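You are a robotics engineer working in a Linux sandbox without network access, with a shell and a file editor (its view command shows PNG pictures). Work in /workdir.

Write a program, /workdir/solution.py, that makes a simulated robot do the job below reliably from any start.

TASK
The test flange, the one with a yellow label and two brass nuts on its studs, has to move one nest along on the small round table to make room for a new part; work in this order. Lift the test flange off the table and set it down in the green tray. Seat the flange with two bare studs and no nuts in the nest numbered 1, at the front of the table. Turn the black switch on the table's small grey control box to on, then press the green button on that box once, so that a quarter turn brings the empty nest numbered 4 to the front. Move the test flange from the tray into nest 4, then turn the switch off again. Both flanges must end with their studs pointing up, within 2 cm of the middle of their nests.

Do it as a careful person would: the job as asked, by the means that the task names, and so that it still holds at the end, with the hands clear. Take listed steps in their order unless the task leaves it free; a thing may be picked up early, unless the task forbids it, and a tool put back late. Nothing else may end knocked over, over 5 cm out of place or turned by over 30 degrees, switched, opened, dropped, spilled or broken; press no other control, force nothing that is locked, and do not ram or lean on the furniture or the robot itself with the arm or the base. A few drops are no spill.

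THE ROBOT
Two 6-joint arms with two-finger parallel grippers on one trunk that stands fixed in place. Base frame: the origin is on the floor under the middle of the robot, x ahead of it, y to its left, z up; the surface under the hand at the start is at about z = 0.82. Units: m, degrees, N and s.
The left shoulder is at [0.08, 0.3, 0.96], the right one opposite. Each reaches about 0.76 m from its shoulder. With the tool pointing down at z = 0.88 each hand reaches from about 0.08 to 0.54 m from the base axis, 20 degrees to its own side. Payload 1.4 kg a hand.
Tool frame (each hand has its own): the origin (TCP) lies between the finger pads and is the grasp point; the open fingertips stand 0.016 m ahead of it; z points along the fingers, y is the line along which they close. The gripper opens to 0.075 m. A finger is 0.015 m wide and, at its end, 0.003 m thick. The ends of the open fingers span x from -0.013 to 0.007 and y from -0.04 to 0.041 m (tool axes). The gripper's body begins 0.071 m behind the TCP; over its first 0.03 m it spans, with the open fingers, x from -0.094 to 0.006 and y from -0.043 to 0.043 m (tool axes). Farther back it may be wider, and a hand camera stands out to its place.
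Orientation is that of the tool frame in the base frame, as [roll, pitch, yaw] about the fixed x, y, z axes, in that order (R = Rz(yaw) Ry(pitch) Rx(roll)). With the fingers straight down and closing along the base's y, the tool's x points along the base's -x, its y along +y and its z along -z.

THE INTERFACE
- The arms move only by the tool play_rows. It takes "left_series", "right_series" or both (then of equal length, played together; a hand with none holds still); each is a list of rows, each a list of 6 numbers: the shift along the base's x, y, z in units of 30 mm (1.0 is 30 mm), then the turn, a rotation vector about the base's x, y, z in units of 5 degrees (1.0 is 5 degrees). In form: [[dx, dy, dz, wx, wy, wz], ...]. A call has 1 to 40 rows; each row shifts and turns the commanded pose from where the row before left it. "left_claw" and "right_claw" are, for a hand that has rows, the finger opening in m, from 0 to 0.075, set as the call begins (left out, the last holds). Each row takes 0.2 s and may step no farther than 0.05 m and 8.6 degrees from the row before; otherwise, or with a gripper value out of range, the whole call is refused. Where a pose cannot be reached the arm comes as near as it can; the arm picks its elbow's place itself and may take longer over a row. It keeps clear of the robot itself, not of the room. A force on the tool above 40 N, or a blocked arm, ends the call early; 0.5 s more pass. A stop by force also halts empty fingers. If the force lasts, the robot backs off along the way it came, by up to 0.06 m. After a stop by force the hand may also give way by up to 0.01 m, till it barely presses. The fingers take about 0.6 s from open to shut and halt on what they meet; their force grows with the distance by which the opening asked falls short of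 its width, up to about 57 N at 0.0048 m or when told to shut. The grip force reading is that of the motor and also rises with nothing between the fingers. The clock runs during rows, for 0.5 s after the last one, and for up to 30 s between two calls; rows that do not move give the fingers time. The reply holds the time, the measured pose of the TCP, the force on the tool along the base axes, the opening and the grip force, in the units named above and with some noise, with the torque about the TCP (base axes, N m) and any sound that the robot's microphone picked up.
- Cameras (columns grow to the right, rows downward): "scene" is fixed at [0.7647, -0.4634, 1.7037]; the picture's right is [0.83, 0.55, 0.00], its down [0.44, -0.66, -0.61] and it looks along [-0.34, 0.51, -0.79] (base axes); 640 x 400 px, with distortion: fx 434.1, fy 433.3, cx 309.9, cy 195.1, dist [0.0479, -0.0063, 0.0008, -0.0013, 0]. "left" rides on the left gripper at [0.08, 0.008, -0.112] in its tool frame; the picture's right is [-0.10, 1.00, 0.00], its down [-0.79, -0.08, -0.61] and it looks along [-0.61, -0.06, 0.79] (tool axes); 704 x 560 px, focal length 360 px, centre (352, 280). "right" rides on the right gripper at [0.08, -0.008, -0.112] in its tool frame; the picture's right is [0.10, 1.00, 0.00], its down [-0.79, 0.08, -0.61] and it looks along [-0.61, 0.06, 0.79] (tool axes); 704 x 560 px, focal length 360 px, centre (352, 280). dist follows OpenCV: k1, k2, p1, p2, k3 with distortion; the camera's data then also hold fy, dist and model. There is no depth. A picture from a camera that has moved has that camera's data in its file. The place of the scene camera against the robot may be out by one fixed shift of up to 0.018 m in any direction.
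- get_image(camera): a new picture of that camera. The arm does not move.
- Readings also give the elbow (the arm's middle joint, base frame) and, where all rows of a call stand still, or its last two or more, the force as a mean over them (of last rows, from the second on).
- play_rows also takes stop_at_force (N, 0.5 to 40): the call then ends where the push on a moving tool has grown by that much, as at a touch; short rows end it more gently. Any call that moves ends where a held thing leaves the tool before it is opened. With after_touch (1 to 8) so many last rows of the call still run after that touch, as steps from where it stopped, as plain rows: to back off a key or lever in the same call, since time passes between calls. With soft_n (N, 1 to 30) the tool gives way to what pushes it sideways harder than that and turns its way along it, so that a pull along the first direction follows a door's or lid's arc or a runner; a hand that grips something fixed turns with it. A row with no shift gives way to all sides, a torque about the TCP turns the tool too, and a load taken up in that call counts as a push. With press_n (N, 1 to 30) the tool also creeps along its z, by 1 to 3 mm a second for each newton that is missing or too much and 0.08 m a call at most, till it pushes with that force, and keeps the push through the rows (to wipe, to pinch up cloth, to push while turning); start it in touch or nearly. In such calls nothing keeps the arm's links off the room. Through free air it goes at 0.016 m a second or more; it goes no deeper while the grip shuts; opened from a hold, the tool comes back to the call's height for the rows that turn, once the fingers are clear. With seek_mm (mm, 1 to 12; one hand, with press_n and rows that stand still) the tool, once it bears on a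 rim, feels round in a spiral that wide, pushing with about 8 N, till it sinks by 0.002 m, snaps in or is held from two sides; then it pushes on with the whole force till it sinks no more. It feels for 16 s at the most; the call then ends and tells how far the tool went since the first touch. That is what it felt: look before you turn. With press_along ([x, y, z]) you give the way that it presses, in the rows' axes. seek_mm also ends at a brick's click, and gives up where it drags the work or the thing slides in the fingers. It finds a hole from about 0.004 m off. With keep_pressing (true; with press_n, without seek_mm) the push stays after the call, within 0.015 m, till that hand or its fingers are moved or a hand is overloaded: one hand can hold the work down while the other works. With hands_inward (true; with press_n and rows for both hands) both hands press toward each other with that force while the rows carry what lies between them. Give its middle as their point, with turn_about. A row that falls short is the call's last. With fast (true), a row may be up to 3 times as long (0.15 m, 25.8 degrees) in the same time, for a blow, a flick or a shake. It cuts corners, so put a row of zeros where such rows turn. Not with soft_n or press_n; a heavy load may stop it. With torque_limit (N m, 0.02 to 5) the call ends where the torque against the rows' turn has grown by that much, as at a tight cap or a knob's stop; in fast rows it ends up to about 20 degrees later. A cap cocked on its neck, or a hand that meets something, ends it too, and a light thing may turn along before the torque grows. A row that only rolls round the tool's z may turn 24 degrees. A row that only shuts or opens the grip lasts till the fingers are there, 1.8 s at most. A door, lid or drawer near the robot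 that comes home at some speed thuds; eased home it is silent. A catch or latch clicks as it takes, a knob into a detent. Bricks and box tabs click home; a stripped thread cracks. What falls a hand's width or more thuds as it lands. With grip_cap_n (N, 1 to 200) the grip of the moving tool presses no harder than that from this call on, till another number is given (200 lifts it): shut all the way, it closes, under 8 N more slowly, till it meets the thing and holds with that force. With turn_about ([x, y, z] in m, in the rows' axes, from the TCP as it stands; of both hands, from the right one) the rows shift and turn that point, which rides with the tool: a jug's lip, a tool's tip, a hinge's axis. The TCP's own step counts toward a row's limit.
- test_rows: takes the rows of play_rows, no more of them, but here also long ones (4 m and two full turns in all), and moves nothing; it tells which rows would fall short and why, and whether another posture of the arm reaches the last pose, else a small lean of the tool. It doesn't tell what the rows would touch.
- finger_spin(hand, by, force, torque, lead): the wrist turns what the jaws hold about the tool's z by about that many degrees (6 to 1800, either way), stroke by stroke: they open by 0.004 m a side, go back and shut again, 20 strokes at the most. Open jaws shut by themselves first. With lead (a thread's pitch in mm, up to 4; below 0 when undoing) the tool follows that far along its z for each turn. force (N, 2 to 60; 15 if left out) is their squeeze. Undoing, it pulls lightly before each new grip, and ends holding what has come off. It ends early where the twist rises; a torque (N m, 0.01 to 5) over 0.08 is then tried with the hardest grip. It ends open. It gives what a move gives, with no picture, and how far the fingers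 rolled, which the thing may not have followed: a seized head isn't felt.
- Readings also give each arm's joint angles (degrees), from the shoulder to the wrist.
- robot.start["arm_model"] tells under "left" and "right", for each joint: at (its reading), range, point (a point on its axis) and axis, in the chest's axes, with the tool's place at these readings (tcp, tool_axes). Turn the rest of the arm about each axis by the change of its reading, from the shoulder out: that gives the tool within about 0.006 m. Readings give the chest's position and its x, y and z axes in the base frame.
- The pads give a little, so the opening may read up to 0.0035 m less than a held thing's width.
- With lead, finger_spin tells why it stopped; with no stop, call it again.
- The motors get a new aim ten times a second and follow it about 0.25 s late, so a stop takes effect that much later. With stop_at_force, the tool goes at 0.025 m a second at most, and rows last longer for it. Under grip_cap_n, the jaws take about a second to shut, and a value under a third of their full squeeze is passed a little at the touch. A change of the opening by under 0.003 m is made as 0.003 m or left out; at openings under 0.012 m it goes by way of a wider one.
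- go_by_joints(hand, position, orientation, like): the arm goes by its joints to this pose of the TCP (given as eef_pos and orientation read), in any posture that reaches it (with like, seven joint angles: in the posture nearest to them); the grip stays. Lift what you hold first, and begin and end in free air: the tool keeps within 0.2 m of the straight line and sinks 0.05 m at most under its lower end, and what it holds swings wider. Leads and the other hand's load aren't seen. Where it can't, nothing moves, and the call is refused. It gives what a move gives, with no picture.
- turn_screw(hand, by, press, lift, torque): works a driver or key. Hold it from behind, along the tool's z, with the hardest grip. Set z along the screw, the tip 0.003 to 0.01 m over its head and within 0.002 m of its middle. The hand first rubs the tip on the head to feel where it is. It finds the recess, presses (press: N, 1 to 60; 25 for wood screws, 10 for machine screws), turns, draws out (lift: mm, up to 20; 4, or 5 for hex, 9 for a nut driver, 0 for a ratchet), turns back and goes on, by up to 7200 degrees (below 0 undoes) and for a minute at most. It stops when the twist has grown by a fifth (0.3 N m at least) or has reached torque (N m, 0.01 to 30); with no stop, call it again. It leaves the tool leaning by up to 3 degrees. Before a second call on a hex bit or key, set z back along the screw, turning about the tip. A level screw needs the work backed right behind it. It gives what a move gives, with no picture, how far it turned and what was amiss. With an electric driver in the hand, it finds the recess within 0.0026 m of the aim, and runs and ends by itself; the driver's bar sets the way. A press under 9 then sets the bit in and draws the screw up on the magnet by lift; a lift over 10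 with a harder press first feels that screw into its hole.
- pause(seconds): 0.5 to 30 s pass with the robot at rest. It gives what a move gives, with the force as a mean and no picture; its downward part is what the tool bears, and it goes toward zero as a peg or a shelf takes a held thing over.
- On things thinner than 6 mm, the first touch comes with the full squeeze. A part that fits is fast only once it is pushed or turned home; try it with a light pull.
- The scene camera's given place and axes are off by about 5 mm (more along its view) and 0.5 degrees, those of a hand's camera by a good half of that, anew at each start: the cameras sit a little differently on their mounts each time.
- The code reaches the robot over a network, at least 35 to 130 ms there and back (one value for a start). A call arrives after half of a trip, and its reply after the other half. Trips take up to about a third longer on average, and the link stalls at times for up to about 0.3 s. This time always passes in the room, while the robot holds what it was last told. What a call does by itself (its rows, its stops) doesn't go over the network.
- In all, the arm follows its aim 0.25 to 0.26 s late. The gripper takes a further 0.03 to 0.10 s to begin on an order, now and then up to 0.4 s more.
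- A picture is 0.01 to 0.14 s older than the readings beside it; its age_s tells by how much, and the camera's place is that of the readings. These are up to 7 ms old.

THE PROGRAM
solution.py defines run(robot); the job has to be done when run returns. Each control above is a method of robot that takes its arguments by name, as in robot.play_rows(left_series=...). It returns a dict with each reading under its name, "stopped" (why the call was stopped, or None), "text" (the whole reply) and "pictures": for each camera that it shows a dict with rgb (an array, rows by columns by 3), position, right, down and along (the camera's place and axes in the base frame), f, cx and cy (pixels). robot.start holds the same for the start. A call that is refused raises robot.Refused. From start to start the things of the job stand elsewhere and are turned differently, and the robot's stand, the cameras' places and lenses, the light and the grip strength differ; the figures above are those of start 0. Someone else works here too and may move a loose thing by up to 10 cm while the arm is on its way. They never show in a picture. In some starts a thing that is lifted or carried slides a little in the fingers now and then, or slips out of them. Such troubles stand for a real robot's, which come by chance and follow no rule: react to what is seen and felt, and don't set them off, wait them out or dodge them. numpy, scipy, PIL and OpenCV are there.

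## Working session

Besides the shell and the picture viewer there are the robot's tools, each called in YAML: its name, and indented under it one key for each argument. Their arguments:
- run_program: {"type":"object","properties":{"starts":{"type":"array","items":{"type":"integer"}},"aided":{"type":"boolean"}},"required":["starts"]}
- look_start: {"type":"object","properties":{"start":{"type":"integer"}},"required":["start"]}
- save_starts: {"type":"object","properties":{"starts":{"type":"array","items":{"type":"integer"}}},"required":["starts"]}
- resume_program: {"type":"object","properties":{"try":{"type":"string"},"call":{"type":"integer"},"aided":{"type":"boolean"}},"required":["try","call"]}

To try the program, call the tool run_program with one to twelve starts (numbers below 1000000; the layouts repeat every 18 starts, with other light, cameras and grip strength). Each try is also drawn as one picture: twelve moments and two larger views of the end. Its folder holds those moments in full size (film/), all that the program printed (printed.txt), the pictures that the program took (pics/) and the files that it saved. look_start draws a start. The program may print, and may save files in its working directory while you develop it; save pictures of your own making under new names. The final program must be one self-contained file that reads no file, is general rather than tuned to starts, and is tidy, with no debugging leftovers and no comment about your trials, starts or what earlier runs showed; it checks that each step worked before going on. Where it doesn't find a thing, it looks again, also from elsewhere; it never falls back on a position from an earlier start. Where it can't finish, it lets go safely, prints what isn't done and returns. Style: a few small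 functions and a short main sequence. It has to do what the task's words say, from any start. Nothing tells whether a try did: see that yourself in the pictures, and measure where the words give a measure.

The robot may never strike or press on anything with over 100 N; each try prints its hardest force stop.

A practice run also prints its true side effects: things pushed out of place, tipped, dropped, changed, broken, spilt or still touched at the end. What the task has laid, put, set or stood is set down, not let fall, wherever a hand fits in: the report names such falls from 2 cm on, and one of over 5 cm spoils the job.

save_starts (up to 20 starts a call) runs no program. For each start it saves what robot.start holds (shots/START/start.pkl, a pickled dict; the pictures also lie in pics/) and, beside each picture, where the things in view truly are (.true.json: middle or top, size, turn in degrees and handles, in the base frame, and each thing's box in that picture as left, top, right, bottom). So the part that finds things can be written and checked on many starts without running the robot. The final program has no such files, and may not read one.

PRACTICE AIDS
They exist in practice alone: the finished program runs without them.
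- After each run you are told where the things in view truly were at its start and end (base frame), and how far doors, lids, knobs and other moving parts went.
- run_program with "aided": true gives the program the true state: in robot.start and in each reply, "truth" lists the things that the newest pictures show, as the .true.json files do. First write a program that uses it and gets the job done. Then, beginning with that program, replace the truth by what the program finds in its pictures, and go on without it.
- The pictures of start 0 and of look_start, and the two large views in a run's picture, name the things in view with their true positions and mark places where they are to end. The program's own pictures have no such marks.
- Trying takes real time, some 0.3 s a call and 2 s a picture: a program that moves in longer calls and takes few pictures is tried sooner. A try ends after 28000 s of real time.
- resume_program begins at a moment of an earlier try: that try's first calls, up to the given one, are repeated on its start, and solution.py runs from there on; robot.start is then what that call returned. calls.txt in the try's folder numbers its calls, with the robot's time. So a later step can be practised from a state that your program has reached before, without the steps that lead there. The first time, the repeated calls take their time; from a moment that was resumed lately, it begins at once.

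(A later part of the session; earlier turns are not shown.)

run_program:
  starts: [0,2,15,17]
  aided: true

```text
start 0: the program ran to its end; ended at 22 s after 6 calls; force stops 0; side effects: none; picture: runs/006_start0/film.png
truly, at the start (base frame, m): studded test flange middle [0.583, -0.026, 0.905], turned -90.0 degrees; green tray top [0.403, 0.234, 0.823], turned -134.0 degrees; bare studded flange middle [0.391, -0.163, 0.837], turned -90.0 degrees; round table nest one top [0.587, -0.025, 0.888], turned -90.0 degrees; round table power switch middle [0.531, -0.248, 0.872], turned to 0.0 degrees (shut 0.0, open 90.0); round table index button middle [0.531, -0.309, 0.865], slid to -0.0 (shut 0.0, open 0.004); round table nest four top [0.715, 0.103, 0.888], turned -180.0 degrees; green tray middle [0.403, 0.234, 0.84], turned -134.0 degrees; steel cup middle [0.61, -0.43, 0.845], turned -90.0 degrees; brass nut middle [0.583, -0.072, 0.898], turned -90.0 degrees; brass nut middle [0.583, 0.02, 0.898], turned -90.0 degrees; stud middle [0.655, -0.516, 0.827], turned 120.0 degrees; steel flange middle [0.715, -0.15, 0.891], turned 0.0 degrees; rusty flange middle [0.758, 0.278, 0.827], turned -93.0 degrees; stud middle [0.641, -0.578, 0.827], turned -25.0 degrees; scale tare button middle [0.736, -0.468, 0.861], slid to -0.0 (shut 0.0, open 0.004)
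truly, at the end (base frame, m): studded test flange middle [0.583, -0.026, 0.905], turned -90.0 degrees; green tray top [0.403, 0.234, 0.823], turned -134.0 degrees; bare studded flange middle [0.391, -0.163, 0.837], turned -90.0 degrees; round table nest one top [0.587, -0.025, 0.888], turned -90.0 degrees; round table power switch middle [0.531, -0.248, 0.872], turned to 0.0 degrees (shut 0.0, open 90.0); round table index button middle [0.531, -0.309, 0.865], slid to -0.0 (shut 0.0, open 0.004); round table nest four top [0.715, 0.103, 0.888], turned -180.0 degrees; green tray middle [0.403, 0.234, 0.84], turned -134.0 degrees; stud middle [0.611, -0.425, 0.84], turned -87.0 degrees; steel cup middle [0.61, -0.43, 0.845], turned -90.0 degrees; brass nut middle [0.583, -0.072, 0.898], turned -90.0 degrees; brass nut middle [0.583, 0.02, 0.898], turned -90.0 degrees; stud middle [0.655, -0.516, 0.827], turned 120.0 degrees; steel flange middle [0.715, -0.15, 0.891], turned 0.0 degrees; stud middle [0.641, -0.578, 0.827], turned -25.0 degrees; scale power button middle [0.736, -0.422, 0.861], slid to -0.0 (shut 0.0, open 0.004)
truly, parts that move: round table power switch turns from 0 (shut) to 90 (open) degrees: 0 at the start, 0 to 0 on the way, 0 at the end; round table index button slides from 0 (shut) to 4 (open) mm: -0 at the start, -0 to -0 on the way, -0 at the end; scale tare button slides from 0 (shut) to 4 (open) mm: -0 at the start, -0 to -0 on the way, -0 at the end; small round table turns from 0 (shut) to 360 (open) degrees: 0 at the start, 0 to 0 on the way, 0 at the end; scale power button slides from 0 (shut) to 4 (open) mm: -0 at the start, -0 to -0 on the way, -0 at the end
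     table_model@0 span=250 [714.1 -16.6 888.6] yaw 0.1 tilt [-0.  -0.2] moved=[-36. -17.   1.] q=[0.73 0.73 0.73] shown=1.00
#1 l t=4 move<travel<sight_table to=[ 409  130 1020] h=-26 l=30 err=[-1.2 -0.9 -3.7] [ 0.1  0.8 -0.1] op=75.1   
#2 picture left sight_table<find_table<survey
     table_model@2 span=55 [707.7 -30.5 865.6] yaw -1.6 tilt [2.8 0.6] moved=[ -7. -12. -22.] q=[0.57 0.57 0.57] shown=0.83
#3 r t=8 move<travel<sight_table to=[ 402 -153 1020] h=23 l=30 err=[ 0.5 -0.7 -1.5] [ 0.1  0.8 -0.3] op=75.1   
#4 picture right sight_table<find_table<survey
     table_model@4 span=55 [718.1 -16.5 899.5] yaw -0.1 tilt [-0.9 -3.1] moved=[ 4.  2. 11.] q=[0.6 0.6 0.6] shown=0.76
     bias left [-7.2 -3.  -6.8] [-2.4 -2.2 -0.5]
     bias right [-3.3 -3.4  1.3] [ 2.1  2.  -1.3]
     tray_model@0 span=70 [407.  232.5 820.5] yaw 46.6 tilt [-0.1 -0. ] moved=[-2.  8.  1.] q=[0.75 0.75 0.75] shown=1.00
     box_model@0 span=250 [ 536.6 -248.3  860.1] yaw 0.5 tilt [ 0. -0.] moved=[-63. -48.   0.] q=[0.66 0.66 0.66] shown=1.00
     test@2 span=100 [682.8 -88.1 820.5] yaw 59.8 tilt [ 0.1 -0. ] moved=[ 90. -64.   1.] q=[0.36 0.32 0.31] shown=1.00
     test@2 span=100 [589.1 -25.6 888.3] yaw 90.5 tilt [ 0.3 -0.4] moved=[-3. -1.  0.] q=[0.5 0.5 0.5] shown=0.95
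     bare@0 span=220 [575.5   8.6 820.1] yaw 85.3 tilt [ 0.  -0.1] moved=[175.  33.   0.] q=[0.42 0.41 0.41] shown=1.00
     bare@0 span=220 [590.1 -27.2 887.8] yaw 87.5 tilt [0.  0.2] moved=[190.  -3.  -0.] q=[0.49 0.48 0.48] shown=1.00
#5 r t=19 move<travel<park to=[ 330 -330 1020] h=-0 l=25 err=[ 3.  -0.   1.2] [-0.3 -0.2 -0.2] op=75.1   
Stopped: the test flange lies out of the hand's reach. Not done: test flange into the tray, bare flange into nest 1, switch on, quarter turn, test flange into nest 4, switch off.
#6 l t=22 move<travel<park to=[ 330  330 1020] h=-0 l=25 err=[3.7 1.  0. ] [ 0.3 -0.3  0.1] op=75.1

start 2: the program ran to its end; ended at 191 s after 117 calls; force stops 0; side effects: none; picture: runs/006_start2/film.png
truly, at the start (base frame, m): studded test flange middle [0.663, -0.012, 0.905], turned -90.0 degrees; green tray top [0.426, 0.214, 0.823], turned -141.0 degrees; bare studded flange middle [0.462, -0.095, 0.837], turned -90.0 degrees; round table nest one top [0.637, 0.025, 0.888], turned -90.0 degrees; round table power switch middle [0.581, -0.198, 0.872], turned to 0.0 degrees (shut 0.0, open 90.0); round table index button middle [0.581, -0.259, 0.865], slid to -0.0 (shut 0.0, open 0.004); round table nest four top [0.765, 0.153, 0.888], turned 180.0 degrees; green tray middle [0.426, 0.214, 0.84], turned -141.0 degrees; stud middle [0.661, -0.375, 0.84], turned -87.0 degrees; stud middle [0.649, -0.389, 0.841], turned 88.0 degrees; steel cup middle [0.66, -0.38, 0.845], turned -90.0 degrees; stud middle [0.705, -0.466, 0.827], turned 120.0 degrees; brass nut middle [0.663, -0.058, 0.898], turned -90.0 degrees; brass nut middle [0.663, 0.034, 0.898], turned -90.0 degrees; stud middle [0.691, -0.528, 0.827], turned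 -25.0 degrees; scale power button middle [0.786, -0.372, 0.861], slid to -0.0 (shut 0.0, open 0.004)
truly, at the end (base frame, m): studded test flange middle [0.635, 0.021, 0.905], turned -89.0 degrees; green tray top [0.426, 0.214, 0.823], turned -141.0 degrees; bare studded flange middle [0.764, -0.105, 0.905], turned 3.0 degrees; round table nest one top [0.764, -0.103, 0.888], turned 0.0 degrees; round table power switch middle [0.581, -0.198, 0.872], turned to -0.0 degrees (shut 0.0, open 90.0); round table index button middle [0.581, -0.259, 0.865], slid to -0.0 (shut 0.0, open 0.004); round table nest four top [0.637, 0.026, 0.888], turned -90.0 degrees; green tray middle [0.426, 0.214, 0.84], turned -141.0 degrees; stud middle [0.649, -0.389, 0.841], turned 88.0 degrees; stud middle [0.661, -0.375, 0.84], turned -87.0 degrees; steel cup middle [0.66, -0.38, 0.845], turned -90.0 degrees; brass nut middle [0.635, 0.067, 0.898], turned -89.0 degrees; stud middle [0.705, -0.466, 0.827], turned 120.0 degrees; brass nut middle [0.636, -0.025, 0.898], turned -89.0 degrees; stud middle [0.691, -0.528, 0.827], turned -25.0 degrees
truly, parts that move: round table power switch turns from 0 (shut) to 90 (open) degrees: 0 at the start, 0 to 90 on the way, -0 at the end; round table index button slides from 0 (shut) to 4 (open) mm: -0 at the start, -0 to 4 on the way, -0 at the end; scale power button slides from 0 (shut) to 4 (open) mm: -0 at the start, -0 to -0 on the way, -0 at the end; small round table turns from 0 (shut) to 360 (open) degrees: -0 at the start, -0 to 89.7 on the way, 89.7 at the end; scale tare button slides from 0 (shut) to 4 (open) mm: -0 at the start, -0 to -0 on the way, -0 at the end
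0.9  0.1]
     test@99 span=15 [630.2  19.5 887.7] yaw 90.9 tilt [0.5 0.1] moved=[-2. -5. -0.] q=[0.78 0.78 0.78] shown=1.00
#100 l t=162 move<travel<park to=[ 330  330 1020] h=-0 l=25 err=[ 3.9 -1.5  0.3] [ 0.  -0.4 -0. ] op=75.0   
#101 r t=165 move<travel<look_at_box to=[ 522 -231  960] h=9 l=30 err=[-2.  -0.1 -5.9] [0.2 0.7 0.5] op=74.5   
#102 picture right look_at_box<set_switch<<module>
     box_model@102 span=25 [ 571.2 -194.8  861.5] yaw -0.9 tilt [ 0.8 -2.3] moved=[-0.  9.  5.] q=[0.81 0.81 0.81] shown=1.00
     switch angle -39.0
#103 r t=169 move<travel<hover_at_box to=[ 565 -195  943] h=-40 l=24 err=[-0.6 -2.4  0.3] [ 0.2 -0.5  0.1] op=30.4   
#104 picture right hover_at_box<set_switch<<module>
     box_model@104 span=25 [ 575.8 -178.8  860.5] yaw -1.0 tilt [-0.7 -5.4] moved=[ 5. 16. -1.] q=[0.83 0.83 0.83] shown=1.00
#105 r t=171 move<set_switch<<module> to=[ 573 -179  887] h=-40 l=23 err=[-3.3 -4.5 -4.7] [-0.6  0.1 -0.2] op=30.4   
#106 r t=172 settle<set_switch<<module> to=[ 573 -179  887] h=-40 l=23 err=[1.8 1.1 7.5] [ 0.7 -1.   0.2] op=30.4   
#107 r t=173 settle<set_switch<<module> to=[ 573 -179  887] h=-40 l=23 err=[ 0.5  1.7 -3.1] [0.1 0.  0.2] op=30.5   
#108 r t=174 settle<set_switch<<module> to=[ 573 -179  887] h=-40 l=23 err=[ 0.7  1.2 -3. ] [0.1 0.  0.2] op=30.4   
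#109 r t=174 settle<set_switch<<module> to=[ 573 -179  887] h=-40 l=23 err=[ 0.8  1.  -2.7] [ 0.1  0.  -0.1] op=30.4   
#110 r t=175 settle<set_switch<<module> to=[ 573 -179  887] h=-40 l=23 err=[-2.8 -0.9  1.6] [-0.1  0.7 -0.2] op=30.4   
#111 r t=176 fingers<set_switch<<module> to=[ 573 -179  887] h=-40 l=23 err=[-4.1 -2.3  1.2] [-0.5  0.8 -0.5] op=8.9   
#112 r t=182 move<set_switch<<module> to=[ 573 -183  886] h=47 l=31 err=[ -4.1 -22.1   2.3] [-3.6  0.2 -2.9] op=8.9   ['heard: click']
#113 r t=183 fingers<set_switch<<module> to=[ 573 -183  886] h=47 l=31 err=[-1.9 -7.2  5.2] [-0.8 -0.7 -0.9] op=30.0   
#114 r t=185 move<set_switch<<module> to=[ 573 -183  941] h=47 l=31 err=[-1.5 -3.7  2.4] [ 0.1 -0.9 -0.3] op=29.9   
#115 r t=187 move<travel<look_at_box to=[ 526 -209  960] h=11 l=30 err=[-1.7 -2.5 -5.4] [0.4 0.7 0.3] op=74.8   
#116 picture right look_at_box<set_switch<<module>
     box_model@116 span=25 [ 570.2 -192.3  861.4] yaw -0.2 tilt [ 1.  -2.9] moved=[ -6. -13.   1.] q=[0.82 0.81 0.81] shown=1.00
     switch angle 42.0
#117 r t=191 move<travel<park to=[ 330 -330 1020] h=-0 l=25 err=[ 1.4 -0.7 -1.1] [ 0.1 -0.5 -0. ] op=74.8

start 15: the program ran to its end; ended at 214 s after 131 calls; force stops 1, the hardest at 40 N; side effects: none; picture: runs/006_start15/film.png
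truly, at the start (base frame, m): studded test flange middle [0.636, -0.028, 0.905], turned -90.0 degrees; green tray top [0.465, 0.075, 0.823], turned 176.0 degrees; bare studded flange middle [0.433, -0.122, 0.837], turned -90.0 degrees; round table nest one top [0.637, -0.025, 0.888], turned -90.0 degrees; round table power switch middle [0.581, -0.248, 0.872], turned to 0.0 degrees (shut 0.0, open 90.0); round table index button middle [0.581, -0.309, 0.865], slid to -0.0 (shut 0.0, open 0.004); round table nest four top [0.765, 0.103, 0.888], turned 180.0 degrees; green tray middle [0.465, 0.075, 0.84], turned 176.0 degrees; stud middle [0.638, -0.43, 0.831], turned 175.0 degrees; stud middle [0.661, -0.425, 0.84], turned -87.0 degrees; stud middle [0.653, -0.43, 0.831], turned -5.0 degrees; stud middle [0.649, -0.439, 0.841], turned 88.0 degrees; steel cup middle [0.66, -0.43, 0.845], turned -90.0 degrees; stud middle [0.667, -0.43, 0.831], turned 175.0 degrees; stud middle [0.682, -0.43, 0.831], turned -5.0 degrees; brass nut middle [0.636, -0.074, 0.898], turned -90.0 degrees
truly, at the end (base frame, m): studded test flange middle [0.635, -0.023, 0.905], turned -90.0 degrees; green tray top [0.465, 0.075, 0.823], turned 176.0 degrees; bare studded flange middle [0.763, -0.152, 0.905], turned 1.0 degrees; round table nest one top [0.764, -0.153, 0.888], turned 0.0 degrees; round table power switch middle [0.581, -0.248, 0.872], turned to 0.6 degrees (shut 0.0, open 90.0); round table index button middle [0.581, -0.309, 0.865], slid to -0.0 (shut 0.0, open 0.004); round table nest four top [0.637, -0.024, 0.888], turned -90.0 degrees; green tray middle [0.465, 0.075, 0.84], turned 176.0 degrees; stud middle [0.638, -0.43, 0.831], turned 175.0 degrees; stud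 middle [0.649, -0.439, 0.841], turned 88.0 degrees; stud middle [0.661, -0.425, 0.84], turned -87.0 degrees; stud middle [0.653, -0.43, 0.831], turned -5.0 degrees; steel cup middle [0.66, -0.43, 0.845], turned -90.0 degrees; stud middle [0.667, -0.43, 0.831], turned 175.0 degrees; stud middle [0.682, -0.43, 0.831], turned -5.0 degrees; brass nut middle [0.635, -0.069, 0.898], turned -90.0 degrees
truly, parts that move: round table power switch turns from 0 (shut) to 90 (open) degrees: 0 at the start, 0 to 90 on the way, 0.6 at the end; round table index button slides from 0 (shut) to 4 (open) mm: -0 at the start, -0 to 4 on the way, -0 at the end; small round table turns from 0 (shut) to 360 (open) degrees: -0 at the start, -0 to 89.7 on the way, 89.7 at the end; scale power button slides from 0 (shut) to 4 (open) mm: -0 at the start, -0 to -0 on the way, -0 at the end
00
#117 l t=188 move<travel<park to=[ 330  330 1020] h=-0 l=25 err=[2.1 2.  4.5] [ 0.3 -1.2  0.4] op=74.9   ['stops so far: 1, the hardest at 40 N']
#118 r t=191 move<travel<look_at_box to=[ 523 -277  960] h=3 l=30 err=[-2.   1.4 -4.2] [-0.2  0.7  0.8] op=74.9   ['stops so far: 1, the hardest at 40 N']
#119 picture right look_at_box<set_switch<<module>
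     box_model@119 span=25 [ 579.6 -241.8  867.1] yaw -2.0 tilt [-1.7 -1.9] moved=[ 7. 12. 13.] q=[0.68 0.68 0.68] shown=1.00
     switch angle -33.0
#120 r t=195 move<travel<hover_at_box to=[ 576 -241  948] h=-35 l=26 err=[-3.5 -0.9 -0.7] [0.1 0.6 0.3] op=30.6   ['stops so far: 1, the hardest at 40 N']
#121 picture right hover_at_box<set_switch<<module>
     box_model@121 span=25 [ 587.5 -232.3  865.4] yaw -1.2 tilt [-4.8 -3.1] moved=[ 8. 10. -2.] q=[0.76 0.76 0.76] shown=1.00
#122 r t=197 move<set_switch<<module> to=[ 583 -232  891] h=-34 l=29 err=[-2.9 -3.9 -7.6] [-0.6  1.2 -0.1] op=30.6   ['stops so far: 1, the hardest at 40 N']
#123 r t=198 settle<set_switch<<module> to=[ 583 -232  891] h=-34 l=29 err=[-2.  -2.5 -4.6] [-0.4  0.5 -0. ] op=30.6   ['stops so far: 1, the hardest at 40 N']
#124 r t=199 settle<set_switch<<module> to=[ 583 -232  891] h=-34 l=29 err=[-0.2  1.1  2.4] [ 0.5 -0.2 -0.1] op=30.6   ['stops so far: 1, the hardest at 40 N']
#125 r t=200 fingers<set_switch<<module> to=[ 583 -232  891] h=-34 l=29 err=[-3.7 -2.7  2.8] [-0.2  0.5 -0.8] op=9.0   ['stops so far: 1, the hardest at 40 N']
#126 r t=206 move<set_switch<<module> to=[ 583 -236  891] h=47 l=32 err=[-7.9 -9.2  0.4] [-0.3  1.5 -2.8] op=9.0   ['heard: click', 'stops so far: 1, the hardest at 40 N']
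#127 r t=207 fingers<set_switch<<module> to=[ 583 -236  891] h=47 l=32 err=[-4.2 -1.9  1.8] [-0.3  0.2 -0.9] op=29.9   ['stops so far: 1, the hardest at 40 N']
#128 r t=208 move<set_switch<<module> to=[ 583 -236  946] h=47 l=32 err=[-1.5 -3.1  0.3] [-0.3 -0.4 -0.7] op=29.9   ['stops so far: 1, the hardest at 40 N']
#129 r t=211 move<travel<look_at_box to=[ 537 -257  960] h=5 l=30 err=[-0.9 -0.9 -6.4] [-0.2  0.7  0.4] op=74.9   ['stops so far: 1, the hardest at 40 N']
#130 picture right look_at_box<set_switch<<module>
     box_model@130 span=25 [ 579.9 -238.7  865.7] yaw -0.7 tilt [-1.8 -3. ] moved=[-8. -6.  0.] q=[0.72 0.72 0.72] shown=1.00
     switch angle 42.0
#131 r t=214 move<travel<park to=[ 330 -330 1020] h=-0 l=25 err=[ 2.4 -0.8 -1.3] [-0.1 -0.2  0. ] op=74.9   ['stops so far: 1, the hardest at 40 N']

start 17: the program ran to its end; ended at 265 s after 172 calls; force stops 0; side effects: none; picture: runs/006_start17/film.png
truly, at the start (base frame, m): studded test flange middle [0.716, -0.012, 0.905], turned -90.0 degrees; green tray top [0.491, 0.188, 0.823], turned 65.0 degrees; bare studded flange middle [0.487, -0.074, 0.837], turned -90.0 degrees; round table nest one top [0.687, 0.025, 0.888], turned -90.0 degrees; round table power switch middle [0.631, -0.198, 0.872], turned to 0.0 degrees (shut 0.0, open 90.0); round table index button middle [0.631, -0.259, 0.865], slid to -0.0 (shut 0.0, open 0.004); round table nest four top [0.815, 0.153, 0.888], turned 180.0 degrees; green tray middle [0.491, 0.188, 0.84], turned 65.0 degrees; steel cup middle [0.71, -0.38, 0.845], turned -90.0 degrees; brass nut middle [0.716, -0.058, 0.898], turned -90.0 degrees; brass nut middle [0.716, 0.034, 0.898], turned -90.0 degrees; stud middle [0.741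, -0.528, 0.827], turned -25.0 degrees; stud middle [0.79, -0.518, 0.827], turned -170.0 degrees
truly, at the end (base frame, m): studded test flange middle [0.692, 0.022, 0.911], turned -92.0 degrees; green tray top [0.491, 0.188, 0.823], turned 65.0 degrees; bare studded flange middle [0.943, 0.018, 0.905], turned 88.0 degrees; round table nest one top [0.943, 0.024, 0.888], turned 90.0 degrees; round table power switch middle [0.631, -0.198, 0.872], turned to -0.0 degrees (shut 0.0, open 90.0); round table index button middle [0.631, -0.259, 0.865], slid to -0.0 (shut 0.0, open 0.004); round table nest four top [0.814, -0.103, 0.888], turned 0.0 degrees; green tray middle [0.491, 0.188, 0.84], turned 65.0 degrees; steel cup middle [0.71, -0.38, 0.845], turned -90.0 degrees
truly, parts that move: round table power switch turns from 0 (shut) to 90 (open) degrees: 0 at the start, 0 to 90 on the way, -0 at the end; round table index button slides from 0 (shut) to 4 (open) mm: -0 at the start, -0 to 4 on the way, -0 at the end; small round table turns from 0 (shut) to 360 (open) degrees: -0 at the start, -0 to 179.7 on the way, 179.7 at the end; scale power button slides from 0 (shut) to 4 (open) mm: -0 at the start, -0 to -0 on the way, -0 at the end; scale pan slides from 0 (shut) to 8 (open) mm: -0 at the start, -0 to -0 on the way, -0 at the end; scale tare button slides from 0 (shut) to 4 (open) mm: -0 at the start, -0 to -0 on the way, -0 at the end
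-1.6 -1.1 -1.8]
     test@154 span=15 [692.3  17.9 893.8] yaw 88.9 tilt [0.4 0.2] moved=[-4. -2.  6.] q=[0.64 0.64 0.64] shown=1.00
#155 l t=236 move<travel<park to=[ 330  330 1020] h=-0 l=25 err=[ 2.  -1.2  0.2] [ 0.1 -0.2  0.4] op=75.0   
#156 r t=239 move<travel<look_at_box to=[ 580 -231  960] h=8 l=30 err=[ 2.9  1.4 -5.1] [0.1 0.9 0.6] op=74.6   
#157 picture right look_at_box<set_switch<<module>
     box_model@157 span=25 [ 627.1 -203.3  859.3] yaw -0.7 tilt [ 0.6 -0.5] moved=[-2.  0.  3.] q=[0.85 0.85 0.85] shown=1.00
     switch angle -36.0
#158 r t=243 move<travel<hover_at_box to=[ 609 -204  940] h=-37 l=35 err=[ 2.8 -1.  -2.7] [0.3 0.3 0.2] op=30.4   
#159 picture right hover_at_box<set_switch<<module>
     box_model@159 span=25 [ 627.  -194.   860.5] yaw -0.5 tilt [ 0.3 -2.3] moved=[-0.  9.  1.] q=[0.85 0.85 0.85] shown=1.00
#160 r t=245 move<set_switch<<module> to=[ 625 -193  887] h=-37 l=34 err=[ 2.  -1.9  3.9] [0. 0. 0.] op=30.4   
#161 r t=246 settle<set_switch<<module> to=[ 625 -193  887] h=-37 l=34 err=[ -0.8  -1.3 -11.1] [-0.2  1.1 -0.1] op=30.4   
#162 r t=247 settle<set_switch<<module> to=[ 625 -193  887] h=-37 l=34 err=[-0.7 -0.3  6. ] [ 0.2 -0.1  0.1] op=30.4   
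#163 r t=248 settle<set_switch<<module> to=[ 625 -193  887] h=-37 l=34 err=[ 0.2  1.2 10.4] [ 0.4 -0.6  0.1] op=30.4   
#164 r t=248 settle<set_switch<<module> to=[ 625 -193  887] h=-37 l=34 err=[ 3.7  1.4 -4.1] [ 0.3 -0.7  0.1] op=30.4   
#165 r t=249 settle<set_switch<<module> to=[ 625 -193  887] h=-37 l=34 err=[-0.4  0.5 -3.5] [0.  0.  0.1] op=30.4   
#166 r t=250 fingers<set_switch<<module> to=[ 625 -193  887] h=-37 l=34 err=[-1.4 -0.6 -3.9] [-0.2  0.2 -0. ] op=8.9   
#167 r t=256 move<set_switch<<module> to=[ 625 -197  886] h=48 l=38 err=[ 3.  -9.  -3.1] [-2.7  0.6 -2.5] op=9.0   ['heard: click']
#168 r t=258 fingers<set_switch<<module> to=[ 625 -197  886] h=48 l=38 err=[ 2.8 -0.8  0.4] [-0.4  0.3 -0.3] op=30.0   
#169 r t=259 move<set_switch<<module> to=[ 625 -197  941] h=48 l=38 err=[ 2.7 -0.4  0.7] [-0.3 -0.2 -0.2] op=30.0   
#170 r t=261 move<travel<look_at_box to=[ 577 -222  960] h=9 l=30 err=[ 3.4 -1.3 -7.2] [0.2 1.  0.1] op=75.0   
#171 picture right look_at_box<set_switch<<module>
     box_model@171 span=25 [ 626.4 -200.3  859.7] yaw -0.1 tilt [ 0.6 -0.9] moved=[-1. -6. -1.] q=[0.85 0.85 0.85] shown=1.00
     switch angle 42.0
#172 r t=265 move<travel<park to=[ 330 -330 1020] h=-0 l=25 err=[ 8.7 -0.5  0.9] [ 0.  -0.2  0.2] op=75.0
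```

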